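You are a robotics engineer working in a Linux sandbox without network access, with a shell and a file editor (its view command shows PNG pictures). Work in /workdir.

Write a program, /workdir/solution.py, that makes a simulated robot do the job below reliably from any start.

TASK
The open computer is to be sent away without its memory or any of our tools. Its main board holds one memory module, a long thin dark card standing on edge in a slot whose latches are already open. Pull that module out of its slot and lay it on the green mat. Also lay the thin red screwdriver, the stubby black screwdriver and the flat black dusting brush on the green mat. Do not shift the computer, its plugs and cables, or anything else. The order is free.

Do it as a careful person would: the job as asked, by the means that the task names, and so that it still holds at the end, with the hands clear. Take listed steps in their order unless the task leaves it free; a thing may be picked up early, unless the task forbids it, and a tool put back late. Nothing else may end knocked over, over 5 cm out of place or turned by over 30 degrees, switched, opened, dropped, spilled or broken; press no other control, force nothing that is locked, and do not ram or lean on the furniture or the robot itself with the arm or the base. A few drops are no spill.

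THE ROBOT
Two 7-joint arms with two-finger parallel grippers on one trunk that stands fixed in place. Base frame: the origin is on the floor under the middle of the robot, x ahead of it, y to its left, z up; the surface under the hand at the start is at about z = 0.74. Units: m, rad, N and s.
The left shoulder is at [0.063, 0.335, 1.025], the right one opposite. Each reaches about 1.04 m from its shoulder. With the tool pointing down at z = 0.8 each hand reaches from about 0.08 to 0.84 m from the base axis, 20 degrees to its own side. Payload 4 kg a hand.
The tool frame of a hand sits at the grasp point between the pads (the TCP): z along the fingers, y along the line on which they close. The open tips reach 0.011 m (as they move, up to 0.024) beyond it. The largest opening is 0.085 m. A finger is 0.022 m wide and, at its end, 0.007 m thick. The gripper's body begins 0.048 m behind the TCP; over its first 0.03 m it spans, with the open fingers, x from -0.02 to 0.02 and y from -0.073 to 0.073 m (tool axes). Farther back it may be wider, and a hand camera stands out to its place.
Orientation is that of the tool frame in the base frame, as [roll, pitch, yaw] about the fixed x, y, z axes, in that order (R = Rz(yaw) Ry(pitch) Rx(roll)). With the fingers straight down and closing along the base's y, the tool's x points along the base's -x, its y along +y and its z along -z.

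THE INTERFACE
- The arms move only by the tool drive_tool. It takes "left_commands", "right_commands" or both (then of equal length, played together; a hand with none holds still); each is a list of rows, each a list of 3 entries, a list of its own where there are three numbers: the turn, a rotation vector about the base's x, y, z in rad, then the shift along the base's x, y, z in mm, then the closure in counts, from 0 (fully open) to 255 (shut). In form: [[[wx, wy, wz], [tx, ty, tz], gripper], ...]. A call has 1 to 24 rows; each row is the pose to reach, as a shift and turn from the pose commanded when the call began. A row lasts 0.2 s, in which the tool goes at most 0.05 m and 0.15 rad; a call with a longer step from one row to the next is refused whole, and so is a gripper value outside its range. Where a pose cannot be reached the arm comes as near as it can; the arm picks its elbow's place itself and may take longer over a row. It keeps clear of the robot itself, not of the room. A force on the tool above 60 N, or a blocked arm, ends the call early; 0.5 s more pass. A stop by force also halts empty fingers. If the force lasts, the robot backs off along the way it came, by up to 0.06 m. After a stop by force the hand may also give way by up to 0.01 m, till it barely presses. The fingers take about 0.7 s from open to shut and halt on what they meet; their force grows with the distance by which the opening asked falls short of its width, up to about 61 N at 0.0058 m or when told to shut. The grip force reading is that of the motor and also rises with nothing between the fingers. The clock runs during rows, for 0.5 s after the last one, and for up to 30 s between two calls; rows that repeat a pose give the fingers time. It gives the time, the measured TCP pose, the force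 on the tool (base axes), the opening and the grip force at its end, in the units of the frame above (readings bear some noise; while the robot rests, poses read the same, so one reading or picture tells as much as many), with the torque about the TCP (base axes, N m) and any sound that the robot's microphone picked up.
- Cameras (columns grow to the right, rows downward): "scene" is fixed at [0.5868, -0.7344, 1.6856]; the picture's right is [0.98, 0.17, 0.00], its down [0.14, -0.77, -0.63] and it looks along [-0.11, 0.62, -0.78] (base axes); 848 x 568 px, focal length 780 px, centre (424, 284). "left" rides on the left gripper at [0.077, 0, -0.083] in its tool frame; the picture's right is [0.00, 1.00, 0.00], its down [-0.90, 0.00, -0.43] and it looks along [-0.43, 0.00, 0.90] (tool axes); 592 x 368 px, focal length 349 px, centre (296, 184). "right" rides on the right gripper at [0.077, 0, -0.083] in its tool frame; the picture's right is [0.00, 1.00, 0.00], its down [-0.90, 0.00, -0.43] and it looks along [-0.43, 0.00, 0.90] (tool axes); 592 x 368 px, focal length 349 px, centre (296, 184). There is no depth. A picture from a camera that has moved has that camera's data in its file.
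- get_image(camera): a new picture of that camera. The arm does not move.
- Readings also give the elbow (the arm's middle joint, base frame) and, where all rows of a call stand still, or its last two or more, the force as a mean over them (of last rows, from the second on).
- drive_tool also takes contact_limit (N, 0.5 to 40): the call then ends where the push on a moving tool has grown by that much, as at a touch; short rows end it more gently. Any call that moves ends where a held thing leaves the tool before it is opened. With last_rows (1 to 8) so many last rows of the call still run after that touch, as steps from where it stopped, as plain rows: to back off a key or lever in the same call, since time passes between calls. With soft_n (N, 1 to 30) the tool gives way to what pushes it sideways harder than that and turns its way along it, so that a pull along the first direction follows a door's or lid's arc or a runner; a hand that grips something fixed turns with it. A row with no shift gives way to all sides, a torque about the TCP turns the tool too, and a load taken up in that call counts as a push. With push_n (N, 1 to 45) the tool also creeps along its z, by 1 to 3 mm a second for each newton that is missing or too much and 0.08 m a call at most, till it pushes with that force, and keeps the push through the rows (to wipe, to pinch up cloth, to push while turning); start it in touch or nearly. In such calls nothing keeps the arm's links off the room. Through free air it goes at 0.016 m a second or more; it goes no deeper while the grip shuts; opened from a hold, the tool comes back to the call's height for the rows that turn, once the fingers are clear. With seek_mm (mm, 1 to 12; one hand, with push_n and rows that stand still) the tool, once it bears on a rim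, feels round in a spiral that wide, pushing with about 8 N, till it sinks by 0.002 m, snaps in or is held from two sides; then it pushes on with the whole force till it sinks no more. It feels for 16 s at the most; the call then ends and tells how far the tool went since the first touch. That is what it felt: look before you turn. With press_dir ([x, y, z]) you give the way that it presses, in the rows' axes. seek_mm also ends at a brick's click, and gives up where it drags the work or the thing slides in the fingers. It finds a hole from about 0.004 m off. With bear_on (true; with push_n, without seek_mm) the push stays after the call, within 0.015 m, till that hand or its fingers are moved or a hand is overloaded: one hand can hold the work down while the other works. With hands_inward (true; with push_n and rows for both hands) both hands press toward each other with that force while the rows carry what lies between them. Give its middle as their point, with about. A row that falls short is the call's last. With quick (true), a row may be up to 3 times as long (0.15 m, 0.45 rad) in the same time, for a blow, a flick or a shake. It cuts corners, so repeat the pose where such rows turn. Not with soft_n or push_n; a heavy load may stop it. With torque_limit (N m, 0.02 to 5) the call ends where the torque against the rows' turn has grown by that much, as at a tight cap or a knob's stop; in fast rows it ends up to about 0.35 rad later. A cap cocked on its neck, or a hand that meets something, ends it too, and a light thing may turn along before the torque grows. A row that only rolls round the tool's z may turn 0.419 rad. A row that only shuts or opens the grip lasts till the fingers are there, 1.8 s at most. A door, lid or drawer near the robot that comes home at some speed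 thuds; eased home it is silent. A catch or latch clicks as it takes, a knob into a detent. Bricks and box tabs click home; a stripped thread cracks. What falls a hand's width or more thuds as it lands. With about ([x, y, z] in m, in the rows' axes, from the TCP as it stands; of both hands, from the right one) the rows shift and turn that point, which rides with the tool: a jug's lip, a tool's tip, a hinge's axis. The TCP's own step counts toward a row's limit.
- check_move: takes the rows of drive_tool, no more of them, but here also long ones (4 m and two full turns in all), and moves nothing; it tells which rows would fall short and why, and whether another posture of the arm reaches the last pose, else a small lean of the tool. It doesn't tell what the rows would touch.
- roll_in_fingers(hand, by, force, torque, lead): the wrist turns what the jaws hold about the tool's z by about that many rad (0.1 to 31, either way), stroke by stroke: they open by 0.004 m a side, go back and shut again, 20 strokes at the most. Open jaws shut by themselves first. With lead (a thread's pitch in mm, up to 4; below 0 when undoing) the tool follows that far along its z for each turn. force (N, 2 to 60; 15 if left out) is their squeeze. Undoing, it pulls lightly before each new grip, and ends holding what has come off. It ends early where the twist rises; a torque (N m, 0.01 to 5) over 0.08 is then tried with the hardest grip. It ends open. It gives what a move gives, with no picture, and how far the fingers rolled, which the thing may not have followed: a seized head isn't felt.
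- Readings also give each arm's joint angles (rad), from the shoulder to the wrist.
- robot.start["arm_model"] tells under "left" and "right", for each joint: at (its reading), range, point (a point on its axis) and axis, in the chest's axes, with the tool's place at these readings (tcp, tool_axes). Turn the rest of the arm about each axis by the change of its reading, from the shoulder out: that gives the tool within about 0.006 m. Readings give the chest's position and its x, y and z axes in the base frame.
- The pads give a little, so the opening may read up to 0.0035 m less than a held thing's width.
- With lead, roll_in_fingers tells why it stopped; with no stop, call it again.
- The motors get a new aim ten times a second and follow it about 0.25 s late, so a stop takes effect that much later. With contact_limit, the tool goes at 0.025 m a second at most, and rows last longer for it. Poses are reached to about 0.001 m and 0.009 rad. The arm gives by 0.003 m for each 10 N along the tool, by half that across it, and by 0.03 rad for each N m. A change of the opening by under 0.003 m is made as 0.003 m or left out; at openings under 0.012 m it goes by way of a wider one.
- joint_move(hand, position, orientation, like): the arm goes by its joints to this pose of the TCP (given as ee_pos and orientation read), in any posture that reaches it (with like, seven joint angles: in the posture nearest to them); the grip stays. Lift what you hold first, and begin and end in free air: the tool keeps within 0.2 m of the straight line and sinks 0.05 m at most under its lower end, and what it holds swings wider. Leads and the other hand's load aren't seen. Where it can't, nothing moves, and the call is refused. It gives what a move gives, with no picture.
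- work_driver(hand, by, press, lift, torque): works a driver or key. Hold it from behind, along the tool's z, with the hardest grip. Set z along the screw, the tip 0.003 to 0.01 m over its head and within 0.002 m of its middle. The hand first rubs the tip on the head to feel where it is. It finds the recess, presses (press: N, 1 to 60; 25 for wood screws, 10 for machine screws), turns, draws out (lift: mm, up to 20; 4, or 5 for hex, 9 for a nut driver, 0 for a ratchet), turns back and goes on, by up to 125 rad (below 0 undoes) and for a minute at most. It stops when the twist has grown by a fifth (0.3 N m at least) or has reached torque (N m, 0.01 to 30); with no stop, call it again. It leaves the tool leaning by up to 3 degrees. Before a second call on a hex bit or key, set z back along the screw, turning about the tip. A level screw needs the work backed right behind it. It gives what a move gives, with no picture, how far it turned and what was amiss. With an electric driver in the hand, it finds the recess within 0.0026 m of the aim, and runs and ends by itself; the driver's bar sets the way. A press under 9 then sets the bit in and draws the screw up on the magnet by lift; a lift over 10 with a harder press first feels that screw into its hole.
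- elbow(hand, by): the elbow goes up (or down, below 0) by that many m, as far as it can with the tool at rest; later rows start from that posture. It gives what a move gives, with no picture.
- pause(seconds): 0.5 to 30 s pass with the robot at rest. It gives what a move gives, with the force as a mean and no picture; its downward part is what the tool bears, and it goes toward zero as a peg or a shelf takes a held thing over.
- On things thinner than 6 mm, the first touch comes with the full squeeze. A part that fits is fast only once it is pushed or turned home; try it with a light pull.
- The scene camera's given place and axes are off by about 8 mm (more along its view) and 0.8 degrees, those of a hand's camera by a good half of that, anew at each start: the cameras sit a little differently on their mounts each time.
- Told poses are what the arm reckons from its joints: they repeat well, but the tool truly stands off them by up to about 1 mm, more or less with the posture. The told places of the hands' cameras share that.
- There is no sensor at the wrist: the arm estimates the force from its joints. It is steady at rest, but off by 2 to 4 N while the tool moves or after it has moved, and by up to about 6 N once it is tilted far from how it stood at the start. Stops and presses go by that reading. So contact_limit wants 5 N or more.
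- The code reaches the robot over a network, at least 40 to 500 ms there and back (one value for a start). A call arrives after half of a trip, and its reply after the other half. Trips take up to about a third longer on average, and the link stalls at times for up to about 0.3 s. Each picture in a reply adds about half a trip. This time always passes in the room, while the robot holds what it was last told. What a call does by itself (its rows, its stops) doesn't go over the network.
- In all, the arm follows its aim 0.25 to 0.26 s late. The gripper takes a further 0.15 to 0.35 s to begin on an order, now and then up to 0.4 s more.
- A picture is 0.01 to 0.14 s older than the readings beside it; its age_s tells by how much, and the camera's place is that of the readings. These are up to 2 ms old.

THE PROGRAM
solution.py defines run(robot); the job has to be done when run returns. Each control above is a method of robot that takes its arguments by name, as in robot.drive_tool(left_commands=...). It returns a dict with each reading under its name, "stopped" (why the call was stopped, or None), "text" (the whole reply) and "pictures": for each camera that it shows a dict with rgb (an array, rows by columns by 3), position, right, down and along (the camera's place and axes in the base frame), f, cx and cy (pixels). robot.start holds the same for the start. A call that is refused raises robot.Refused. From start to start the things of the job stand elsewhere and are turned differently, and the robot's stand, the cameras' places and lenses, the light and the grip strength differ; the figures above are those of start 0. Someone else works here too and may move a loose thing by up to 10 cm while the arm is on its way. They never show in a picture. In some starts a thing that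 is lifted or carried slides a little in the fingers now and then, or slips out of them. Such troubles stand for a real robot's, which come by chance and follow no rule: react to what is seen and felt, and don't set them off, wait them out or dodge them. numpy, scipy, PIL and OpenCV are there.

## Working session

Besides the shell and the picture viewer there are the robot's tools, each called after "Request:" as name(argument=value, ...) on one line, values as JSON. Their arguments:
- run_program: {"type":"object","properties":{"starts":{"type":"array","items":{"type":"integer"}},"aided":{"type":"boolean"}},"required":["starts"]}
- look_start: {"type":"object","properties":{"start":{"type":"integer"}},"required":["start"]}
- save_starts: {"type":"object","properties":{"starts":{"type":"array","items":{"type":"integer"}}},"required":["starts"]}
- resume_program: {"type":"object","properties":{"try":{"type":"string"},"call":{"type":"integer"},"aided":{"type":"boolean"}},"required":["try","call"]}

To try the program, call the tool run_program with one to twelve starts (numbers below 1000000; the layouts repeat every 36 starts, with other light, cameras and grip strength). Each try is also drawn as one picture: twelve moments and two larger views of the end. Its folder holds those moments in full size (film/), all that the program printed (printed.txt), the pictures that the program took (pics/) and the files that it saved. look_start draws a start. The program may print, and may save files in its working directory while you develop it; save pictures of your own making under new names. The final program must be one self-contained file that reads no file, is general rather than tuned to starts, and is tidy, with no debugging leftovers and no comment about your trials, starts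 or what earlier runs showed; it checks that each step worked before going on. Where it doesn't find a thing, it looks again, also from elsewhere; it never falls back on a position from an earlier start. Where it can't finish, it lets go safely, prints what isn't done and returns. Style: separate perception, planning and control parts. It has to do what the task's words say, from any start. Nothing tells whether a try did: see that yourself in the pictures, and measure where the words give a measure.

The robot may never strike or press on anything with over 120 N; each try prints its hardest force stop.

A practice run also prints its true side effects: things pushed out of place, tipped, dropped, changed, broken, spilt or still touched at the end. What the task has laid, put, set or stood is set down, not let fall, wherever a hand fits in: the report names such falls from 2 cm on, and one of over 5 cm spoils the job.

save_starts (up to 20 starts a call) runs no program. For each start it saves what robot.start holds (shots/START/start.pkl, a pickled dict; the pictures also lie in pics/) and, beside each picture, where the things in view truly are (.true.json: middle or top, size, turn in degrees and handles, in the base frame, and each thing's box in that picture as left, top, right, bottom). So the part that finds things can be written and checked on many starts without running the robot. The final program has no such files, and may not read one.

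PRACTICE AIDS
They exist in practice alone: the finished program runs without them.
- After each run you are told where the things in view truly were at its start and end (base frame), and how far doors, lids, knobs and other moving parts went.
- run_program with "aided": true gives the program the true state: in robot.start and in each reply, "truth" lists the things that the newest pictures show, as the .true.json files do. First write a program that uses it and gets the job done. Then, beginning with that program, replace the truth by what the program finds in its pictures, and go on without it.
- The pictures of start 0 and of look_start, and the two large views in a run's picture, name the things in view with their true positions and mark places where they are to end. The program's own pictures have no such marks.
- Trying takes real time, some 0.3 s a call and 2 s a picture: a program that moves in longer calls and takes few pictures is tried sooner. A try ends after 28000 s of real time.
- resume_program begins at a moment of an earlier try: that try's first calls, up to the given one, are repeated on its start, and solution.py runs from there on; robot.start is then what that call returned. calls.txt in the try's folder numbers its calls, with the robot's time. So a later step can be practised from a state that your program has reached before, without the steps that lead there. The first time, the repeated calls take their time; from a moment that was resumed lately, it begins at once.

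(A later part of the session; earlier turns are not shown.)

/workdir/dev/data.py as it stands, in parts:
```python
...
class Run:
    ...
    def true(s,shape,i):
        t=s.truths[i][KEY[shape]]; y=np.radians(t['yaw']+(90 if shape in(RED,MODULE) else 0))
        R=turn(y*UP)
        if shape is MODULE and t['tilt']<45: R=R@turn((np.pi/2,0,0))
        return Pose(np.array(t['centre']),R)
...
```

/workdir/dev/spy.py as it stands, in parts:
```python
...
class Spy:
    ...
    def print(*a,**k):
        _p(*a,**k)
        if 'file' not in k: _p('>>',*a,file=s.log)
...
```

View /workdir/runs/006_start14/film.png

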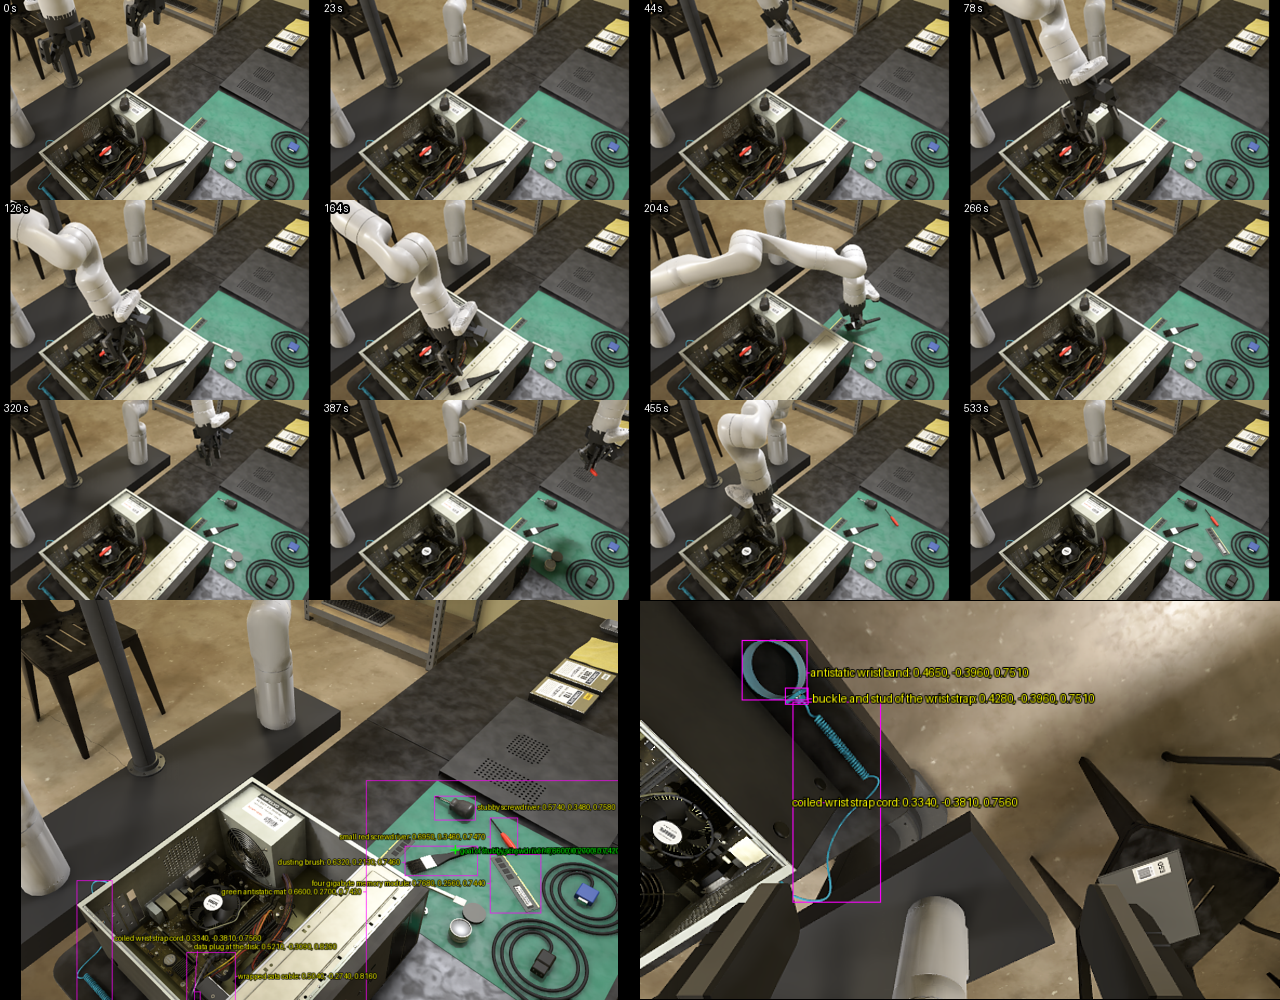

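```bash
cd /workdir && python - <<'EOF'
import json,glob
for f in glob.glob('shots/0/**/*scene*.true.json',recursive=True):
    d=json.load(open(f)); d=d if isinstance(d,list) else d.get('things') or list(d.values())[0]
    for t in d:
        if 'mat' in t['name'] or 'goal' in t['name'] or 'stubby' in t['name']: print(t)
EOF
```

```text
{'name': 'green antistatic mat', 'top': [0.71, 0.17, 0.742], 'size': [0.26, 0.24], 'yaw': 0.0, 'box': [494, 165, 828, 377]}
{'name': 'stubby screwdriver', 'centre': [0.385, -0.129, 0.911], 'size': [0.095, 0.036, 0.033], 'yaw': -105.0, 'tilt': 0, 'foot_top_z': [0.895, 0.928], 'handles': [[0.392, -0.104, 0.911]], 'box': [336, 244, 382, 307]}
```

Request:
run_program(starts=[15,16,17,18,19,2,8,36,37,39,40,41], aided=true)

```text
start 15: the program ran to its end; ended at 546 s after 216 calls; force stops 0; side effects: none; picture: runs/007_start15/film.png
truly, at the start (base frame, m): four gigabyte memory module middle [0.461, -0.264, 0.773], turned 0.0 degrees; green antistatic mat top [0.66, 0.17, 0.742], turned 0.0 degrees; small red screwdriver middle [0.395, -0.258, 0.807], turned 0.0 degrees; dusting brush middle [0.642, -0.298, 0.907], turned -77.0 degrees; stubby screwdriver middle [0.38, -0.12, 0.911], turned 0.0 degrees; yellow disk power wires middle [0.507, -0.358, 0.821]; data plug at the disk middle [0.521, -0.409, 0.826], turned -176.0 degrees; wrapped sata cable middle [0.504, -0.374, 0.816]; red disk power wires middle [0.51, -0.358, 0.816]; eight gigabyte memory module middle [0.55, 0.05, 0.744], turned 2.0 degrees; cooler fan middle [0.395, -0.275, 0.794], turned to -0.0 degrees (shut 0.0, open 360.0); red and black power wires middle [0.495, -0.276, 0.803]; red and black power wires middle [0.495, -0.27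, 0.804]; red power wires middle [0.494, -0.263, 0.806]; lower front twist pin of the cooler middle [0.432, -0.312, 0.785], turned to 0.0 degrees (shut 0.0, open 90.0); orange power wires middle [0.495, -0.279, 0.801]
truly, at the end (base frame, m): four gigabyte memory module middle [0.666, 0.16, 0.744], turned 64.0 degrees; green antistatic mat top [0.66, 0.17, 0.742], turned 0.0 degrees; small red screwdriver middle [0.683, 0.237, 0.747], turned 44.0 degrees; dusting brush middle [0.599, 0.126, 0.746], turned -35.0 degrees; stubby screwdriver middle [0.584, 0.238, 0.758], turned 45.0 degrees; wrist strap clip middle [0.282, -0.385, 0.86], turned -179.0 degrees; coiled wrist strap cord middle [0.334, -0.481, 0.756]; buckle and stud of the wrist strap middle [0.428, -0.496, 0.751], turned 0.0 degrees; wrapped sata cable middle [0.504, -0.374, 0.816]; yellow disk power wires middle [0.507, -0.358, 0.821]; antistatic wrist band middle [0.465, -0.496, 0.751], its own corners [[0.435, -0.499, 0.741], [0.435, -0.493, 0.741], [0.435, -0.493, 0.761], [0.435, -0.499, 0.761]], 20% lying open; red disk power wires middle [0.51, -0.358, 0.816]; lower rear twist pin of the cooler middle [0.358, -0.312, 0.785], turned to 0.0 degrees (shut 0.0, open 90.0); lower front twist pin of the cooler middle [0.432, -0.312, 0.785], turned to 0.0 degrees (shut 0.0, open 90.0); lower latch of the inner memory slot middle [0.451, -0.341, 0.768], turned to 28.0 degrees (shut 0.0, open 28.0); lower latch of the outer memory slot middle [0.461, -0.341, 0.768], turned to 28.0 degrees (shut 0.0, open 28.0)
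truly, parts that move: cooler fan turns from 0 (shut) to 360 (open) degrees: -0 at the start, -12.1 to -0 on the way, -6.8 at the end; lower front twist pin of the cooler turns from 0 (shut) to 90 (open) degrees: 0 at the start, 0 to 0 on the way, 0 at the end; lower rear twist pin of the cooler turns from 0 (shut) to 90 (open) degrees: 0 at the start, 0 to 0 on the way, 0 at the end; power supply fan turns from 0 (shut) to 360 (open) degrees: 0 at the start, 0 to 0 on the way, 0 at the end; catch of the main power plug turns from 0 (shut) to 16 (open) degrees: -0 at the start, -0 to -0 on the way, -0 at the end; upper latch of the outer memory slot turns from 0 (shut) to 28 (open) degrees: 28 at the start, 28 to 28 on the way, 28 at the end; upper latch of the inner memory slot turns from 0 (shut) to 28 (open) degrees: 28 at the start, 28 to 28 on the way, 28 at the end; upper rear twist pin of the cooler turns from 0 (shut) to 90 (open) degrees: 0 at the start, 0 to 0 on the way, 0 at the end
dusting brush: stopped in row 11 (right hand): the held thing left the tool; the commanded pose is now the measured one
thin red screwdriver: stopped in row 8 (left hand): the held thing left the tool; the commanded pose is now the measured one
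The dusting brush lies on the mat.
The stubby black screwdriver lies on the mat.
The thin red screwdriver lies on the mat.
The memory module lies on the mat.

start 16: the program ran to its end; ended at 548 s after 207 calls; force stops 0; side effects: none; picture: runs/007_start16/film.png
truly, at the start (base frame, m): four gigabyte memory module middle [0.461, -0.214, 0.773], turned 0.0 degrees; green antistatic mat top [0.66, 0.22, 0.742], turned 0.0 degrees; small red screwdriver middle [0.395, -0.208, 0.807], turned 0.0 degrees; dusting brush middle [0.611, -0.172, 0.907], turned 98.0 degrees; stubby screwdriver middle [0.402, -0.077, 0.911], turned 158.0 degrees; yellow disk power wires middle [0.507, -0.308, 0.821]; data plug at the disk middle [0.521, -0.359, 0.826], turned -176.0 degrees; wrapped sata cable middle [0.504, -0.324, 0.816]; red disk power wires middle [0.51, -0.308, 0.816]; disk power plug middle [0.52, -0.358, 0.803], turned 179.0 degrees; red and black power wires middle [0.495, -0.226, 0.803]; red and black power wires middle [0.495, -0.22, 0.804]; orange power wires middle [0.495, -0.229, 0.801]; red power wires middle [0.494, -0.213, 0.806]; orange and blue power wires middle [0.495, -0.222, 0.802]; grey and black power wires middle [0.494, -0.206, 0.807]
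truly, at the end (base frame, m): four gigabyte memory module middle [0.663, 0.159, 0.744], turned 107.0 degrees; green antistatic mat top [0.66, 0.22, 0.742], turned 0.0 degrees; small red screwdriver middle [0.733, 0.231, 0.747], turned 60.0 degrees; dusting brush middle [0.61, 0.258, 0.746], turned 135.0 degrees; stubby screwdriver middle [0.712, 0.291, 0.758], turned -164.0 degrees; wrist strap clip middle [0.282, -0.335, 0.86], turned -179.0 degrees; coiled wrist strap cord middle [0.334, -0.431, 0.756]; buckle and stud of the wrist strap middle [0.428, -0.446, 0.751], turned 0.0 degrees; antistatic wrist band middle [0.465, -0.446, 0.751], its own corners [[0.435, -0.449, 0.741], [0.435, -0.443, 0.741], [0.435, -0.443, 0.761], [0.435, -0.449, 0.761]], 20% lying open; wrapped sata cable middle [0.504, -0.324, 0.816]; yellow disk power wires middle [0.507, -0.308, 0.821]; red disk power wires middle [0.51, -0.308, 0.816]; lower rear twist pin of the cooler middle [0.358, -0.262, 0.785], turned to 0.0 degrees (shut 0.0, open 90.0)
truly, parts that move: lower rear twist pin of the cooler turns from 0 (shut) to 90 (open) degrees: 0 at the start, 0 to 0 on the way, 0 at the end; power supply fan turns from 0 (shut) to 360 (open) degrees: -0 at the start, -0 to -0 on the way, 0 at the end; power supply rocker switch turns from -11 (shut) to 11 (open) degrees: -11 at the start, -11 to -11 on the way, -11 at the end; cooler fan turns from 0 (shut) to 360 (open) degrees: -0 at the start, -0 to -0 on the way, -0 at the end; lower front twist pin of the cooler turns from 0 (shut) to 90 (open) degrees: 0 at the start, 0 to 0 on the way, 0 at the end; upper rear twist pin of the cooler turns from 0 (shut) to 90 (open) degrees: 0 at the start, 0 to 0 on the way, 0 at the end;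 upper front twist pin of the cooler turns from 0 (shut) to 90 (open) degrees: -0 at the start, -0 to -0 on the way, -0 at the end; monitor power button slides from 0 (shut) to 2 (open) mm: -0 at the start, -0 to -0 on the way, -0 at the end
dusting brush: it is no longer seen where it was
The dusting brush lies on the mat.
The stubby black screwdriver lies on the mat.
The thin red screwdriver lies on the mat.
The memory module lies on the mat.

start 17: the program ran to its end; ended at 485 s after 183 calls; force stops 0; side effects: none; picture: runs/007_start17/film.png
truly, at the start (base frame, m): four gigabyte memory module middle [0.411, -0.263, 0.773], turned 0.0 degrees; green antistatic mat top [0.61, 0.17, 0.742], turned 0.0 degrees; small red screwdriver middle [0.345, -0.257, 0.807], turned 0.0 degrees; dusting brush middle [0.595, -0.156, 0.908], turned -78.0 degrees; stubby screwdriver middle [0.336, -0.119, 0.911], turned 134.0 degrees; yellow disk power wires middle [0.457, -0.358, 0.821]; yellow and orange power wires middle [0.445, -0.242, 0.81]; yellow and red power wires middle [0.444, -0.249, 0.808]; grey and black power wires middle [0.444, -0.256, 0.807]; yellow and black power wires middle [0.445, -0.245, 0.808]; red power wires middle [0.444, -0.263, 0.806]; black and brown power wires middle [0.444, -0.252, 0.806]; red and black power wires middle [0.445, -0.27, 0.804]; purple and black power wires middle [0.444, -0.259, 0.805]; power supply fan middle [0.325, -0.152, 0.822], turned to -0.0 degrees (shut 0.0, open 360.0); black and green power wires middle [0.445, -0.265, 0.803]
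truly, at the end (base frame, m): four gigabyte memory module middle [0.682, 0.15, 0.744], turned 108.0 degrees; green antistatic mat top [0.61, 0.17, 0.742], turned 0.0 degrees; small red screwdriver middle [0.637, 0.246, 0.747], turned 60.0 degrees; dusting brush middle [0.544, 0.132, 0.746], turned -45.0 degrees; stubby screwdriver middle [0.526, 0.244, 0.758], turned -180.0 degrees; wrist strap clip middle [0.232, -0.385, 0.86], turned -179.0 degrees; wrapped sata cable middle [0.454, -0.374, 0.816]; coiled wrist strap cord middle [0.284, -0.481, 0.756]; disk power plug middle [0.47, -0.408, 0.803], turned 179.0 degrees; yellow disk power wires middle [0.457, -0.358, 0.821]; buckle and stud of the wrist strap middle [0.378, -0.496, 0.751], turned 0.0 degrees; red disk power wires middle [0.46, -0.358, 0.816]; antistatic wrist band middle [0.415, -0.496, 0.751], its own corners [[0.385, -0.499, 0.741], [0.385, -0.493, 0.741], [0.385, -0.493, 0.761], [0.385, -0.499, 0.761]], 20% lying open; old coin cell middle [0.35, -0.386, 0.759], turned 0.0 degrees; fitted hard disk middle [0.55, -0.399, 0.818], turned 179.0 degrees; lower rear twist pin of the cooler middle [0.308, -0.312, 0.785], turned to 0.0 degrees (shut 0.0, open 90.0)
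truly, parts that move: power supply fan turns from 0 (shut) to 360 (open) degrees: -0 at the start, -0 to -0 on the way, 0 at the end; lower rear twist pin of the cooler turns from 0 (shut) to 90 (open) degrees: 0 at the start, 0 to 0 on the way, 0 at the end; lower front twist pin of the cooler turns from 0 (shut) to 90 (open) degrees: 0 at the start, 0 to 0 on the way, 0 at the end; lower latch of the inner memory slot turns from 0 (shut) to 28 (open) degrees: 28 at the start, 28 to 28 on the way, 28 at the end; cooler fan turns from 0 (shut) to 360 (open) degrees: -0 at the start, -0 to 0.1 on the way, 0.1 at the end; catch of the main power plug turns from 0 (shut) to 16 (open) degrees: -0 at the start, -0 to -0 on the way, -0 at the end; upper latch of the outer memory slot turns from 0 (shut) to 28 (open) degrees: 28 at the start, 28 to 28 on the way, 28 at the end; upper latch of the inner memory slot turns from 0 (shut) to 28 (open) degrees: 28 at the start, 28 to 28 on the way, 28 at the end
The dusting brush lies on the mat.
The stubby black screwdriver lies on the mat.
The thin red screwdriver lies on the mat.
The memory module lies on the mat.

start 18: the program ran to its end; ended at 455 s after 183 calls; force stops 0; side effects: none; picture: runs/007_start18/film.png
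truly, at the start (base frame, m): four gigabyte memory module middle [0.461, -0.214, 0.773], turned 0.0 degrees; green antistatic mat top [0.66, 0.22, 0.742], turned 0.0 degrees; small red screwdriver middle [0.395, -0.208, 0.807], turned 0.0 degrees; dusting brush middle [0.631, -0.115, 0.907], turned -111.0 degrees; stubby screwdriver middle [0.357, -0.075, 0.911], turned -138.0 degrees; wrist strap clip middle [0.282, -0.335, 0.86], turned -180.0 degrees; yellow disk power wires middle [0.507, -0.308, 0.821]; cooler fan middle [0.395, -0.225, 0.794], turned to -0.0 degrees (shut 0.0, open 360.0); power supply fan middle [0.375, -0.102, 0.822], turned to -0.0 degrees (shut 0.0, open 360.0); yellow and orange power wires middle [0.495, -0.192, 0.81]; yellow and red power wires middle [0.494, -0.199, 0.808]; grey and black power wires middle [0.494, -0.206, 0.807]; fan lead middle [0.436, -0.208, 0.793]; red disk power wires middle [0.51, -0.308, 0.816]; red power wires middle [0.494, -0.213, 0.806]; wrapped sata cable middle [0.504, -0.324, 0.816]
truly, at the end (base frame, m): four gigabyte memory module middle [0.749, 0.198, 0.744], turned 72.0 degrees; green antistatic mat top [0.66, 0.22, 0.742], turned 0.0 degrees; small red screwdriver middle [0.67, 0.302, 0.747], turned 60.0 degrees; dusting brush middle [0.633, 0.188, 0.746], turned -105.0 degrees; stubby screwdriver middle [0.553, 0.272, 0.758], turned -89.0 degrees; wrist strap clip middle [0.282, -0.335, 0.86], turned -179.0 degrees; coiled wrist strap cord middle [0.334, -0.431, 0.756]; buckle and stud of the wrist strap middle [0.428, -0.446, 0.751], turned 0.0 degrees; antistatic wrist band middle [0.465, -0.446, 0.751], its own corners [[0.435, -0.449, 0.741], [0.435, -0.443, 0.741], [0.435, -0.443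, 0.761], [0.435, -0.449, 0.761]], 20% lying open; wrapped sata cable middle [0.504, -0.324, 0.816]; yellow disk power wires middle [0.507, -0.308, 0.821]; red disk power wires middle [0.51, -0.308, 0.816]; lower rear twist pin of the cooler middle [0.358, -0.262, 0.785], turned to 0.0 degrees (shut 0.0, open 90.0)
truly, parts that move: cooler fan turns from 0 (shut) to 360 (open) degrees: -0 at the start, -0 to 0.2 on the way, 0.1 at the end; power supply fan turns from 0 (shut) to 360 (open) degrees: -0 at the start, -0 to -0 on the way, -0 at the end; lower rear twist pin of the cooler turns from 0 (shut) to 90 (open) degrees: 0 at the start, 0 to 0 on the way, 0 at the end; lower front twist pin of the cooler turns from 0 (shut) to 90 (open) degrees: 0 at the start, 0 to 0 on the way, 0 at the end; upper rear twist pin of the cooler turns from 0 (shut) to 90 (open) degrees: 0 at the start, 0 to 0 on the way, 0 at the end; upper front twist pin of the cooler turns from 0 (shut) to 90 (open) degrees: -0 at the start, -0 to -0 on the way, -0 at the end; catch of the main power plug turns from 0 (shut) to 16 (open) degrees: -0 at the start, -0 to -0 on the way, -0 at the end; upper latch of the outer memory slot turns from 0 (shut) to 28 (open) degrees: 28 at the start, 28 to 28 on the way, 28 at the end
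The dusting brush lies on the mat.
The stubby black screwdriver lies on the mat.
The thin red screwdriver lies on the mat.
The memory module lies on the mat.

start 19: the program ran to its end; ended at 1011 s after 450 calls; force stops 0; side effects: none; picture: runs/007_start19/film.png
truly, at the start (base frame, m): four gigabyte memory module middle [0.461, -0.213, 0.773], turned 0.0 degrees; green antistatic mat top [0.66, 0.22, 0.742], turned 0.0 degrees; small red screwdriver middle [0.395, -0.208, 0.807], turned 0.0 degrees; dusting brush middle [0.636, -0.228, 0.909], turned -57.0 degrees; stubby screwdriver middle [0.403, -0.101, 0.911], turned 6.0 degrees; power supply fan middle [0.375, -0.102, 0.822], turned to -0.0 degrees (shut 0.0, open 360.0); wrist strap clip middle [0.282, -0.335, 0.86], turned -180.0 degrees; eight gigabyte memory module middle [0.55, 0.1, 0.744], turned 2.0 degrees; power supply rocker switch middle [0.297, -0.074, 0.806], turned to -11.0 degrees (shut -11.0, open 11.0); new coin cell middle [0.6, 0.035, 0.744], turned 0.0 degrees; processor power lead middle [0.406, -0.137, 0.784]; thumbscrew middle [0.645, 0.035, 0.751], turned 0.0 degrees; upper latch of the inner memory slot middle [0.451, -0.136, 0.768], turned to 28.0 degrees (shut 0.0, open 28.0); upper latch of the outer memory slot middle [0.461, -0.136, 0.768], turned to 28.0 degrees (shut 0.0, open 28.0); yellow and orange power wires middle [0.495, -0.192, 0.81]; cooler fan middle [0.395, -0.225, 0.794], turned to -0.0 degrees (shut 0.0, open 360.0)
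truly, at the end (base frame, m): four gigabyte memory module middle [0.718, 0.221, 0.744], turned 10.0 degrees; green antistatic mat top [0.66, 0.22, 0.742], turned 0.0 degrees; small red screwdriver middle [0.569, 0.306, 0.747], turned 75.0 degrees; dusting brush middle [0.626, 0.165, 0.746], turned -105.0 degrees; stubby screwdriver middle [0.403, -0.101, 0.911], turned 6.0 degrees; wrist strap clip middle [0.282, -0.335, 0.86], turned -180.0 degrees; coiled wrist strap cord middle [0.334, -0.431, 0.756]; buckle and stud of the wrist strap middle [0.428, -0.446, 0.751], turned 0.0 degrees; data plug at the disk middle [0.521, -0.359, 0.826], turned -176.0 degrees; antistatic wrist band middle [0.465, -0.446, 0.751], its own corners [[0.435, -0.449, 0.741], [0.435, -0.443, 0.741], [0.435, -0.443, 0.761], [0.435, -0.449, 0.761]], 20% lying open; wrapped sata cable middle [0.504, -0.324, 0.816]; disk power plug middle [0.52, -0.358, 0.803], turned 179.0 degrees; yellow disk power wires middle [0.507, -0.308, 0.821]; old coin cell middle [0.4, -0.336, 0.759], turned 0.0 degrees; red disk power wires middle [0.51, -0.308, 0.816]; lower rear twist pin of the cooler middle [0.358, -0.262, 0.785], turned to 0.0 degrees (shut 0.0, open 90.0)
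truly, parts that move: power supply fan turns from 0 (shut) to 360 (open) degrees: -0 at the start, -0 to -0 on the way, 0 at the end; power supply rocker switch turns from -11 (shut) to 11 (open) degrees: -11 at the start, -11 to -11 on the way, -11 at the end; upper latch of the inner memory slot turns from 0 (shut) to 28 (open) degrees: 28 at the start, 28 to 28 on the way, 28 at the end; upper latch of the outer memory slot turns from 0 (shut) to 28 (open) degrees: 28 at the start, 28 to 28 on the way, 28 at the end; cooler fan turns from 0 (shut) to 360 (open) degrees: -0 at the start, -2.6 to 1 on the way, -2.6 at the end; upper rear twist pin of the cooler turns from 0 (shut) to 90 (open) degrees: 0 at the start, 0 to 0 on the way, 0 at the end; lower rear twist pin of the cooler turns from 0 (shut) to 90 (open) degrees: 0 at the start, 0 to 0 on the way, 0 at the end; lower front twist pin of the cooler turns from 0 (shut) to 90 (open) degrees: 0 at the start, 0 to 0 on the way, 0 at the end
stubby black screwdriver: it is nowhere to be seen
stubby black screwdriver: it is nowhere to be seen
stubby black screwdriver: it is nowhere to be seen
The dusting brush lies on the mat.
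NOT DONE: the stubby black screwdriver has not been seen on the mat.
The thin red screwdriver lies on the mat.
The memory module lies on the mat.

start 2: the program ran to its end; ended at 519 s after 196 calls; force stops 0; side effects: none; picture: runs/007_start2/film.png
truly, at the start (base frame, m): four gigabyte memory module middle [0.461, -0.214, 0.773], turned 0.0 degrees; green antistatic mat top [0.66, 0.22, 0.742], turned 0.0 degrees; small red screwdriver middle [0.395, -0.208, 0.807], turned 0.0 degrees; dusting brush middle [0.624, -0.134, 0.907], turned 115.0 degrees; stubby screwdriver middle [0.371, -0.087, 0.911], turned 5.0 degrees; power supply fan middle [0.375, -0.102, 0.822], turned to -0.0 degrees (shut 0.0, open 360.0); yellow and orange power wires middle [0.495, -0.192, 0.81]; cooler fan middle [0.395, -0.225, 0.794], turned to -0.0 degrees (shut 0.0, open 360.0); yellow and red power wires middle [0.494, -0.199, 0.808]; yellow disk power wires middle [0.507, -0.308, 0.821]; grey and black power wires middle [0.494, -0.206, 0.807]; yellow and black power wires middle [0.495, -0.195, 0.808]; red power wires middle [0.494, -0.213, 0.806]; black and brown power wires middle [0.494, -0.202, 0.806]; red and black power wires middle [0.495, -0.22, 0.804]; purple and black power wires middle [0.494, -0.209, 0.805]
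truly, at the end (base frame, m): four gigabyte memory module middle [0.745, 0.159, 0.744], turned 175.0 degrees; green antistatic mat top [0.66, 0.22, 0.742], turned 0.0 degrees; small red screwdriver middle [0.598, 0.2, 0.747], turned 60.0 degrees; dusting brush middle [0.625, 0.276, 0.746], turned 150.0 degrees; stubby screwdriver middle [0.752, 0.293, 0.758], turned 44.0 degrees; wrist strap clip middle [0.282, -0.335, 0.86], turned -179.0 degrees; coiled wrist strap cord middle [0.334, -0.431, 0.756]; buckle and stud of the wrist strap middle [0.428, -0.446, 0.751], turned 0.0 degrees; antistatic wrist band middle [0.465, -0.446, 0.751], its own corners [[0.435, -0.449, 0.741], [0.435, -0.443, 0.741], [0.435, -0.443, 0.761], [0.435, -0.449, 0.761]], 20% lying open; wrapped sata cable middle [0.504, -0.324, 0.816]; disk power plug middle [0.52, -0.358, 0.803], turned 179.0 degrees; yellow disk power wires middle [0.507, -0.308, 0.821]; old coin cell middle [0.4, -0.336, 0.759], turned 0.0 degrees; red disk power wires middle [0.51, -0.308, 0.816]; lower rear twist pin of the cooler middle [0.358, -0.262, 0.785], turned to 0.0 degrees (shut 0.0, open 90.0)
truly, parts that move: power supply fan turns from 0 (shut) to 360 (open) degrees: -0 at the start, -0 to -0 on the way, 0 at the end; cooler fan turns from 0 (shut) to 360 (open) degrees: -0 at the start, -0 to 0.9 on the way, 0.7 at the end; lower rear twist pin of the cooler turns from 0 (shut) to 90 (open) degrees: 0 at the start, 0 to 0 on the way, 0 at the end; upper latch of the inner memory slot turns from 0 (shut) to 28 (open) degrees: 28 at the start, 28 to 28 on the way, 28 at the end; upper latch of the outer memory slot turns from 0 (shut) to 28 (open) degrees: 28 at the start, 28 to 28 on the way, 28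 at the end; lower front twist pin of the cooler turns from 0 (shut) to 90 (open) degrees: 0 at the start, 0 to 0 on the way, 0 at the end; upper front twist pin of the cooler turns from 0 (shut) to 90 (open) degrees: -0 at the start, -0 to -0 on the way, -0 at the end; upper rear twist pin of the cooler turns from 0 (shut) to 90 (open) degrees: 0 at the start, 0 to 0 on the way, 0 at the end
stubby black screwdriver: it is no longer seen where it was
The dusting brush lies on the mat.
The stubby black screwdriver lies on the mat.
The thin red screwdriver lies on the mat.
The memory module lies on the mat.

start 8: the program ran to its end; ended at 504 s after 204 calls; force stops 0; side effects: none; picture: runs/007_start8/film.png
truly, at the start (base frame, m): four gigabyte memory module middle [0.511, -0.214, 0.773], turned 0.0 degrees; green antistatic mat top [0.71, 0.22, 0.742], turned 0.0 degrees; small red screwdriver middle [0.445, -0.208, 0.807], turned 0.0 degrees; dusting brush middle [0.674, -0.248, 0.907], turned 83.0 degrees; stubby screwdriver middle [0.43, -0.07, 0.911], turned 0.0 degrees; wrist strap clip middle [0.332, -0.335, 0.86], turned -180.0 degrees; cooler fan middle [0.445, -0.225, 0.794], turned to -0.0 degrees (shut 0.0, open 360.0); lower rear twist pin of the cooler middle [0.408, -0.262, 0.785], turned to 0.0 degrees (shut 0.0, open 90.0); power supply fan middle [0.425, -0.102, 0.822], turned to -0.0 degrees (shut 0.0, open 360.0); upper rear twist pin of the cooler middle [0.408, -0.188, 0.785], turned to 0.0 degrees (shut 0.0, open 90.0); yellow disk power wires middle [0.557, -0.308, 0.821]; fan lead middle [0.486, -0.208, 0.793]; lower front twist pin of the cooler middle [0.482, -0.262, 0.785], turned to 0.0 degrees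 (shut 0.0, open 90.0); wrapped sata cable middle [0.554, -0.324, 0.816]; processor cooler middle [0.445, -0.225, 0.78], turned 0.0 degrees; red disk power wires middle [0.56, -0.308, 0.816]
truly, at the end (base frame, m): four gigabyte memory module middle [0.719, 0.243, 0.744], turned 78.0 degrees; green antistatic mat top [0.71, 0.22, 0.742], turned 0.0 degrees; small red screwdriver middle [0.717, 0.303, 0.747], turned 60.0 degrees; dusting brush middle [0.671, 0.146, 0.746], turned 75.0 degrees; stubby screwdriver middle [0.618, 0.294, 0.758], turned 45.0 degrees; wrist strap clip middle [0.332, -0.335, 0.86], turned -179.0 degrees; coiled wrist strap cord middle [0.384, -0.431, 0.756]; buckle and stud of the wrist strap middle [0.478, -0.446, 0.751], turned 0.0 degrees; data plug at the disk middle [0.571, -0.359, 0.826], turned -176.0 degrees; antistatic wrist band middle [0.515, -0.446, 0.751], its own corners [[0.485, -0.449, 0.741], [0.485, -0.443, 0.741], [0.485, -0.443, 0.761], [0.485, -0.449, 0.761]], 20% lying open; old coin cell middle [0.45, -0.336, 0.759], turned 0.0 degrees; wrapped sata cable middle [0.554, -0.324, 0.816]; disk power plug middle [0.57, -0.358, 0.803], turned 179.0 degrees; yellow disk power wires middle [0.557, -0.308, 0.821]; lower rear twist pin of the cooler middle [0.408, -0.262, 0.785], turned to 0.0 degrees (shut 0.0, open 90.0)
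truly, parts that move: cooler fan turns from 0 (shut) to 360 (open) degrees: -0 at the start, -0.3 to -0 on the way, -0.3 at the end; lower rear twist pin of the cooler turns from 0 (shut) to 90 (open) degrees: 0 at the start, 0 to 0 on the way, 0 at the end; power supply fan turns from 0 (shut) to 360 (open) degrees: -0 at the start, -0 to -0 on the way, 0 at the end; upper rear twist pin of the cooler turns from 0 (shut) to 90 (open) degrees: 0 at the start, 0 to 0 on the way, 0 at the end; lower front twist pin of the cooler turns from 0 (shut) to 90 (open) degrees: 0 at the start, 0 to 0 on the way, 0 at the end; power supply rocker switch turns from -11 (shut) to 11 (open) degrees: -11 at the start, -11 to -11 on the way, -11 at the end; upper latch of the inner memory slot turns from 0 (shut) to 28 (open) degrees: 28 at the start, 28 to 28 on the way, 28 at the end; upper latch of the outer memory slot turns from 0 (shut) to 28 (open) degrees: 28 at the start, 28 to 28 on the way, 28 at the end
dusting brush: it is no longer seen where it was
The dusting brush lies on the mat.
The stubby black screwdriver lies on the mat.
The thin red screwdriver lies on the mat.
The memory module lies on the mat.

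start 36: the program ran to its end; ended at 798 s after 322 calls; force stops 0; side effects: stubby screwdriver doesn't lie flat; picture: runs/007_start36/film.png
truly, at the start (base frame, m): four gigabyte memory module middle [0.511, -0.264, 0.773], turned 0.0 degrees; green antistatic mat top [0.71, 0.17, 0.742], turned 0.0 degrees; small red screwdriver middle [0.445, -0.258, 0.807], turned 0.0 degrees; dusting brush middle [0.686, -0.318, 0.909], turned 68.0 degrees; stubby screwdriver middle [0.385, -0.129, 0.911], turned -105.0 degrees; wrist strap clip middle [0.332, -0.385, 0.86], turned -180.0 degrees; power supply rocker switch middle [0.347, -0.124, 0.806], turned to -11.0 degrees (shut -11.0, open 11.0); power supply fan middle [0.425, -0.152, 0.822], turned to -0.0 degrees (shut 0.0, open 360.0); lower rear twist pin of the cooler middle [0.408, -0.312, 0.785], turned to 0.0 degrees (shut 0.0, open 90.0); cooler fan middle [0.445, -0.275, 0.794], turned to -0.0 degrees (shut 0.0, open 360.0); upper rear twist pin of the cooler middle [0.408, -0.238, 0.785], turned to 0.0 degrees (shut 0.0, open 90.0); fan lead middle [0.486, -0.258, 0.793]; processor cooler middle [0.445, -0.275, 0.78], turned 0.0 degrees; lower front twist pin of the cooler middle [0.482, -0.312, 0.785], turned to 0.0 degrees (shut 0.0, open 90.0); yellow disk power wires middle [0.557, -0.358, 0.821]; wrapped sata cable middle [0.554, -0.374, 0.816]
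truly, at the end (base frame, m): four gigabyte memory module middle [0.819, 0.165, 0.744], turned -33.0 degrees; green antistatic mat top [0.71, 0.17, 0.742], turned 0.0 degrees; small red screwdriver middle [0.59, 0.153, 0.747], turned 150.0 degrees; dusting brush middle [0.661, 0.098, 0.746], turned 91.0 degrees; stubby screwdriver middle [0.527, 0.078, 0.749], turned 85.0 degrees; wrist strap clip middle [0.332, -0.385, 0.86], turned -179.0 degrees; coiled wrist strap cord middle [0.384, -0.481, 0.756]; buckle and stud of the wrist strap middle [0.478, -0.496, 0.751], turned 0.0 degrees; wrapped sata cable middle [0.554, -0.374, 0.816]; lower rear twist pin of the cooler middle [0.408, -0.312, 0.785], turned to 0.0 degrees (shut 0.0, open 90.0); yellow disk power wires middle [0.557, -0.358, 0.821]; red disk power wires middle [0.56, -0.358, 0.816]; lower front twist pin of the cooler middle [0.482, -0.312, 0.785], turned to 0.0 degrees (shut 0.0, open 90.0); cooler fan middle [0.445, -0.275, 0.794], turned to 1.0 degrees (shut 0.0, open 360.0); lower latch of the inner memory slot middle [0.501, -0.341, 0.768], turned to 28.0 degrees (shut 0.0, open 28.0); lower latch of the outer memory slot middle [0.511, -0.341, 0.768], turned to 28.0 degrees (shut 0.0, open 28.0)
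truly, parts that move: power supply rocker switch turns from -11 (shut) to 11 (open) degrees: -11 at the start, -11 to -11 on the way, -11 at the end; power supply fan turns from 0 (shut) to 360 (open) degrees: -0 at the start, -0 to -0 on the way, 0 at the end; lower rear twist pin of the cooler turns from 0 (shut) to 90 (open) degrees: 0 at the start, 0 to 0 on the way, 0 at the end; cooler fan turns from 0 (shut) to 360 (open) degrees: -0 at the start, -0 to 1 on the way, 1 at the end; upper rear twist pin of the cooler turns from 0 (shut) to 90 (open) degrees: 0 at the start, 0 to 0 on the way, 0 at the end; lower front twist pin of the cooler turns from 0 (shut) to 90 (open) degrees: 0 at the start, 0 to 0 on the way, 0 at the end; computer power button slides from 0 (shut) to 2 (open) mm: -0 at the start, -0 to -0 on the way, -0 at the end; upper front twist pin of the cooler turns from 0 (shut) to 90 (open) degrees: -0 at the start, -0 to -0 on the way, -0 at the end
dusting brush: stopped in row 9 (right hand): the held thing left the tool; the commanded pose is now the measured one
stubby black screwdriver: stopped in row 12 (left hand): the held thing left the tool; the commanded pose is now the measured one
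stubby black screwdriver: it is nowhere to be seen
The dusting brush lies on the mat.
The stubby black screwdriver lies on the mat.
The thin red screwdriver lies on the mat.
The memory module lies on the mat.

start 37: the program ran to its end; ended at 476 s after 182 calls; force stops 0; side effects: none; picture: runs/007_start37/film.png
truly, at the start (base frame, m): four gigabyte memory module middle [0.461, -0.214, 0.773], turned 0.0 degrees; green antistatic mat top [0.66, 0.22, 0.742], turned 0.0 degrees; small red screwdriver middle [0.395, -0.208, 0.807], turned 0.0 degrees; dusting brush middle [0.617, -0.149, 0.907], turned 95.0 degrees; stubby screwdriver middle [0.37, -0.057, 0.911], turned 21.0 degrees; yellow disk power wires middle [0.507, -0.308, 0.821]; data plug at the disk middle [0.521, -0.359, 0.826], turned -176.0 degrees; wrapped sata cable middle [0.504, -0.324, 0.816]; red disk power wires middle [0.51, -0.308, 0.816]; disk power plug middle [0.52, -0.358, 0.803], turned 179.0 degrees; red and black power wires middle [0.495, -0.226, 0.803]; red and black power wires middle [0.495, -0.22, 0.804]; red power wires middle [0.494, -0.213, 0.806]; orange power wires middle [0.495, -0.229, 0.801]; orange and blue power wires middle [0.495, -0.222, 0.802]; grey and black power wires middle [0.494, -0.206, 0.807]
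truly, at the end (base frame, m): four gigabyte memory module middle [0.665, 0.158, 0.744], turned 167.0 degrees; green antistatic mat top [0.66, 0.22, 0.742], turned 0.0 degrees; small red screwdriver middle [0.754, 0.265, 0.747], turned 15.0 degrees; dusting brush middle [0.609, 0.26, 0.746], turned 135.0 degrees; stubby screwdriver middle [0.696, 0.285, 0.758], turned 61.0 degrees; wrist strap clip middle [0.282, -0.335, 0.86], turned -179.0 degrees; coiled wrist strap cord middle [0.334, -0.431, 0.756]; buckle and stud of the wrist strap middle [0.428, -0.446, 0.751], turned 0.0 degrees; antistatic wrist band middle [0.465, -0.446, 0.751], its own corners [[0.435, -0.449, 0.741], [0.435, -0.443, 0.741], [0.435, -0.443, 0.761], [0.435, -0.449, 0.761]], 20% lying open; wrapped sata cable middle [0.504, -0.324, 0.816]; yellow disk power wires middle [0.507, -0.308, 0.821]; red disk power wires middle [0.51, -0.308, 0.816]; lower rear twist pin of the cooler middle [0.358, -0.262, 0.785], turned to 0.0 degrees (shut 0.0, open 90.0)
truly, parts that move: lower rear twist pin of the cooler turns from 0 (shut) to 90 (open) degrees: 0 at the start, 0 to 0 on the way, 0 at the end; power supply fan turns from 0 (shut) to 360 (open) degrees: 0 at the start, 0 to 0 on the way, 0 at the end; power supply rocker switch turns from -11 (shut) to 11 (open) degrees: -11 at the start, -11 to -11 on the way, -11 at the end; cooler fan turns from 0 (shut) to 360 (open) degrees: -0 at the start, -0.2 to -0 on the way, -0.2 at the end; lower front twist pin of the cooler turns from 0 (shut) to 90 (open) degrees: 0 at the start, 0 to 0 on the way, 0 at the end; upper rear twist pin of the cooler turns from 0 (shut) to 90 (open) degrees: 0 at the start, 0 to 0 on the way, 0 at the end; upper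 front twist pin of the cooler turns from 0 (shut) to 90 (open) degrees: -0 at the start, -0 to -0 on the way, -0 at the end; monitor power button slides from 0 (shut) to 2 (open) mm: -0 at the start, -0 to -0 on the way, -0 at the end
The dusting brush lies on the mat.
The stubby black screwdriver lies on the mat.
The thin red screwdriver lies on the mat.
The memory module lies on the mat.

start 39: the program ran to its end; ended at 1304 s after 448 calls; force stops 0; side effects: none; picture: runs/007_start39/film.png
truly, at the start (base frame, m): four gigabyte memory module middle [0.411, -0.214, 0.773], turned 0.0 degrees; green antistatic mat top [0.61, 0.22, 0.742], turned 0.0 degrees; small red screwdriver middle [0.345, -0.208, 0.807], turned 0.0 degrees; dusting brush middle [0.598, -0.319, 0.907], turned 105.0 degrees; stubby screwdriver middle [0.33, -0.07, 0.911], turned 0.0 degrees; new coin cell middle [0.55, 0.035, 0.744], turned 0.0 degrees; thumbscrew middle [0.595, 0.035, 0.751], turned 0.0 degrees; eight gigabyte memory module middle [0.5, 0.1, 0.744], turned 2.0 degrees; data plug at the disk middle [0.471, -0.359, 0.826], turned -176.0 degrees; thumbscrew middle [0.625, 0.035, 0.751], turned 0.0 degrees; paste spreader middle [0.631, 0.095, 0.744], turned 10.0 degrees; yellow disk power wires middle [0.457, -0.308, 0.821]; wrapped sata cable middle [0.454, -0.324, 0.816]; red disk power wires middle [0.46, -0.308, 0.816]; computer power button middle [0.648, -0.165, 0.823], slid to -0.0 (shut 0.0, open 0.002); pot of thermal paste middle [0.695, 0.04, 0.751], turned -90.0 degrees
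truly, at the end (base frame, m): four gigabyte memory module middle [0.409, -0.21, 0.765], turned 2.0 degrees; green antistatic mat top [0.61, 0.22, 0.742], turned 0.0 degrees; small red screwdriver middle [0.643, 0.314, 0.747], turned 75.0 degrees; dusting brush middle [0.617, 0.148, 0.746], turned 180.0 degrees; stubby screwdriver middle [0.52, 0.295, 0.758], turned 45.0 degrees; wrist strap clip middle [0.232, -0.335, 0.86], turned -179.0 degrees; data plug at the disk middle [0.471, -0.359, 0.826], turned -176.0 degrees; coiled wrist strap cord middle [0.284, -0.431, 0.756]; buckle and stud of the wrist strap middle [0.378, -0.446, 0.751], turned 0.0 degrees; antistatic wrist band middle [0.415, -0.446, 0.751], its own corners [[0.385, -0.449, 0.741], [0.385, -0.443, 0.741], [0.385, -0.443, 0.761], [0.385, -0.449, 0.761]], 20% lying open; wrapped sata cable middle [0.454, -0.324, 0.816]; yellow disk power wires middle [0.457, -0.308, 0.821]; red disk power wires middle [0.46, -0.308, 0.816]; old coin cell middle [0.35, -0.336, 0.759], turned 0.0 degrees; fitted hard disk middle [0.55, -0.349, 0.818], turned 179.0 degrees; lower rear twist pin of the cooler middle [0.308, -0.262, 0.785], turned to 0.0 degrees (shut 0.0, open 90.0)
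truly, parts that move: computer power button slides from 0 (shut) to 2 (open) mm: -0 at the start, -0 to -0 on the way, -0 at the end; lower rear twist pin of the cooler turns from 0 (shut) to 90 (open) degrees: 0 at the start, 0 to 0 on the way, 0 at the end; power supply fan turns from 0 (shut) to 360 (open) degrees: 0 at the start, 0 to 0 on the way, 0 at the end; lower front twist pin of the cooler turns from 0 (shut) to 90 (open) degrees: 0 at the start, 0 to 0 on the way, 0 at the end; cooler fan turns from 0 (shut) to 360 (open) degrees: -0 at the start, -0.6 to -0 on the way, -0.6 at the end; upper front twist pin of the cooler turns from 0 (shut) to 90 (open) degrees: -0 at the start, -0 to -0 on the way, -0 at the end; upper rear twist pin of the cooler turns from 0 (shut) to 90 (open) degrees: 0 at the start, 0 to 0 on the way, 0 at the end; upper latch of the inner memory slot turns from 0 (shut) to 28 (open) degrees: 28 at the start, 28 to 28 on the way, 28 at the end
dusting brush: it is no longer seen where it was
memory module: stopped in row 11 (left hand): the held thing left the tool; the commanded pose is now the measured one
memory module: it is nowhere to be seen
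memory module: it is nowhere to be seen
memory module: it is nowhere to be seen
The dusting brush lies on the mat.
The stubby black screwdriver lies on the mat.
The thin red screwdriver lies on the mat.
NOT DONE: the memory module has not been seen on the mat.

start 40: the program ran to its end; ended at 466 s after 184 calls; force stops 0; side effects: none; picture: runs/007_start40/film.png
truly, at the start (base frame, m): four gigabyte memory module middle [0.461, -0.214, 0.773], turned 0.0 degrees; green antistatic mat top [0.66, 0.22, 0.742], turned 0.0 degrees; small red screwdriver middle [0.395, -0.208, 0.807], turned 0.0 degrees; dusting brush middle [0.624, -0.219, 0.907], turned -65.0 degrees; stubby screwdriver middle [0.391, -0.058, 0.911], turned 171.0 degrees; power supply fan middle [0.375, -0.102, 0.822], turned to -0.0 degrees (shut 0.0, open 360.0); yellow disk power wires middle [0.507, -0.308, 0.821]; yellow and orange power wires middle [0.495, -0.192, 0.81]; yellow and red power wires middle [0.494, -0.199, 0.808]; cooler fan middle [0.395, -0.225, 0.794], turned to -0.0 degrees (shut 0.0, open 360.0); grey and black power wires middle [0.494, -0.206, 0.807]; yellow and black power wires middle [0.495, -0.195, 0.808]; red power wires middle [0.494, -0.213, 0.806]; black and brown power wires middle [0.494, -0.202, 0.806]; red and black power wires middle [0.495, -0.22, 0.804]; purple and black power wires middle [0.494, -0.209, 0.805]
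truly, at the end (base frame, m): four gigabyte memory module middle [0.743, 0.168, 0.744], turned 119.0 degrees; green antistatic mat top [0.66, 0.22, 0.742], turned 0.0 degrees; small red screwdriver middle [0.668, 0.287, 0.747], turned 60.0 degrees; dusting brush middle [0.626, 0.157, 0.746], turned -105.0 degrees; stubby screwdriver middle [0.56, 0.281, 0.758], turned -134.0 degrees; wrist strap clip middle [0.282, -0.335, 0.86], turned -179.0 degrees; coiled wrist strap cord middle [0.334, -0.431, 0.756]; buckle and stud of the wrist strap middle [0.428, -0.446, 0.751], turned 0.0 degrees; antistatic wrist band middle [0.465, -0.446, 0.751], its own corners [[0.435, -0.449, 0.741], [0.435, -0.443, 0.741], [0.435, -0.443, 0.761], [0.435, -0.449, 0.761]], 20% lying open; wrapped sata cable middle [0.504, -0.324, 0.816]; disk power plug middle [0.52, -0.358, 0.803], turned 179.0 degrees; yellow disk power wires middle [0.507, -0.308, 0.821]; old coin cell middle [0.4, -0.336, 0.759], turned 0.0 degrees; red disk power wires middle [0.51, -0.308, 0.816]; lower rear twist pin of the cooler middle [0.358, -0.262, 0.785], turned to 0.0 degrees (shut 0.0, open 90.0)
truly, parts that move: power supply fan turns from 0 (shut) to 360 (open) degrees: -0 at the start, -0 to -0 on the way, 0 at the end; cooler fan turns from 0 (shut) to 360 (open) degrees: -0 at the start, -0 to 11.2 on the way, 10.6 at the end; lower rear twist pin of the cooler turns from 0 (shut) to 90 (open) degrees: 0 at the start, 0 to 0 on the way, 0 at the end; upper latch of the inner memory slot turns from 0 (shut) to 28 (open) degrees: 28 at the start, 28 to 28 on the way, 28 at the end; upper latch of the outer memory slot turns from 0 (shut) to 28 (open) degrees: 28 at the start, 28 to 28 on the way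, 28 at the end; lower front twist pin of the cooler turns from 0 (shut) to 90 (open) degrees: 0 at the start, 0 to 0 on the way, 0 at the end; upper front twist pin of the cooler turns from 0 (shut) to 90 (open) degrees: -0 at the start, -0 to -0 on the way, -0 at the end; upper rear twist pin of the cooler turns from 0 (shut) to 90 (open) degrees: 0 at the start, 0 to 0 on the way, 0 at the end
The dusting brush lies on the mat.
The stubby black screwdriver lies on the mat.
The thin red screwdriver lies on the mat.
The memory module lies on the mat.

start 41: the program ran to its end; ended at 478 s after 183 calls; force stops 0; side effects: none; picture: runs/007_start41/film.png
truly, at the start (base frame, m): four gigabyte memory module middle [0.511, -0.213, 0.773], turned 0.0 degrees; green antistatic mat top [0.71, 0.22, 0.742], turned 0.0 degrees; small red screwdriver middle [0.445, -0.208, 0.807], turned 0.0 degrees; dusting brush middle [0.668, -0.307, 0.907], turned 76.0 degrees; stubby screwdriver middle [0.413, -0.07, 0.912], turned -39.0 degrees; wrist strap clip middle [0.332, -0.335, 0.86], turned -180.0 degrees; power supply fan middle [0.425, -0.102, 0.822], turned to -0.0 degrees (shut 0.0, open 360.0); power supply rocker switch middle [0.347, -0.074, 0.806], turned to -11.0 degrees (shut -11.0, open 11.0); lower rear twist pin of the cooler middle [0.408, -0.262, 0.785], turned to 0.0 degrees (shut 0.0, open 90.0); cooler fan middle [0.445, -0.225, 0.794], turned to -0.0 degrees (shut 0.0, open 360.0); upper rear twist pin of the cooler middle [0.408, -0.188, 0.785], turned to 0.0 degrees (shut 0.0, open 90.0); yellow disk power wires middle [0.557, -0.308, 0.821]; lower front twist pin of the cooler middle [0.482, -0.262, 0.785], turned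 to 0.0 degrees (shut 0.0, open 90.0); wrapped sata cable middle [0.554, -0.324, 0.816]; fan lead middle [0.486, -0.208, 0.793]; red disk power wires middle [0.56, -0.308, 0.816]
truly, at the end (base frame, m): four gigabyte memory module middle [0.796, 0.171, 0.744], turned 108.0 degrees; green antistatic mat top [0.71, 0.22, 0.742], turned 0.0 degrees; small red screwdriver middle [0.742, 0.294, 0.747], turned 60.0 degrees; dusting brush middle [0.679, 0.157, 0.746], turned -120.0 degrees; stubby screwdriver middle [0.624, 0.309, 0.758], turned 14.0 degrees; wrist strap clip middle [0.332, -0.335, 0.86], turned -179.0 degrees; coiled wrist strap cord middle [0.384, -0.431, 0.756]; buckle and stud of the wrist strap middle [0.478, -0.446, 0.751], turned 0.0 degrees; data plug at the disk middle [0.571, -0.359, 0.826], turned -176.0 degrees; antistatic wrist band middle [0.515, -0.446, 0.751], its own corners [[0.485, -0.449, 0.741], [0.485, -0.443, 0.741], [0.485, -0.443, 0.761], [0.485, -0.449, 0.761]], 20% lying open; old coin cell middle [0.45, -0.336, 0.759], turned 0.0 degrees; wrapped sata cable middle [0.554, -0.324, 0.816]; yellow disk power wires middle [0.557, -0.308, 0.821]; lower rear twist pin of the cooler middle [0.408, -0.262, 0.785], turned to 0.0 degrees (shut 0.0, open 90.0)
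truly, parts that move: power supply fan turns from 0 (shut) to 360 (open) degrees: -0 at the start, -0 to -0 on the way, -0 at the end; power supply rocker switch turns from -11 (shut) to 11 (open) degrees: -11 at the start, -11 to -11 on the way, -11 at the end; lower rear twist pin of the cooler turns from 0 (shut) to 90 (open) degrees: 0 at the start, 0 to 0 on the way, 0 at the end; cooler fan turns from 0 (shut) to 360 (open) degrees: -0 at the start, -0.4 to 1.6 on the way, 0.5 at the end; upper rear twist pin of the cooler turns from 0 (shut) to 90 (open) degrees: 0 at the start, 0 to 0 on the way, 0 at the end; lower front twist pin of the cooler turns from 0 (shut) to 90 (open) degrees: 0 at the start, 0 to 0 on the way, 0 at the end; upper latch of the inner memory slot turns from 0 (shut) to 28 (open) degrees: 28 at the start, 28 to 28 on the way, 28 at the end; upper latch of the outer memory slot turns from 0 (shut) to 28 (open) degrees: 28 at the start, 28 to 28 on the way, 28 at the end
The dusting brush lies on the mat.
The stubby black screwdriver lies on the mat.
The thin red screwdriver lies on the mat.
The memory module lies on the mat.
```

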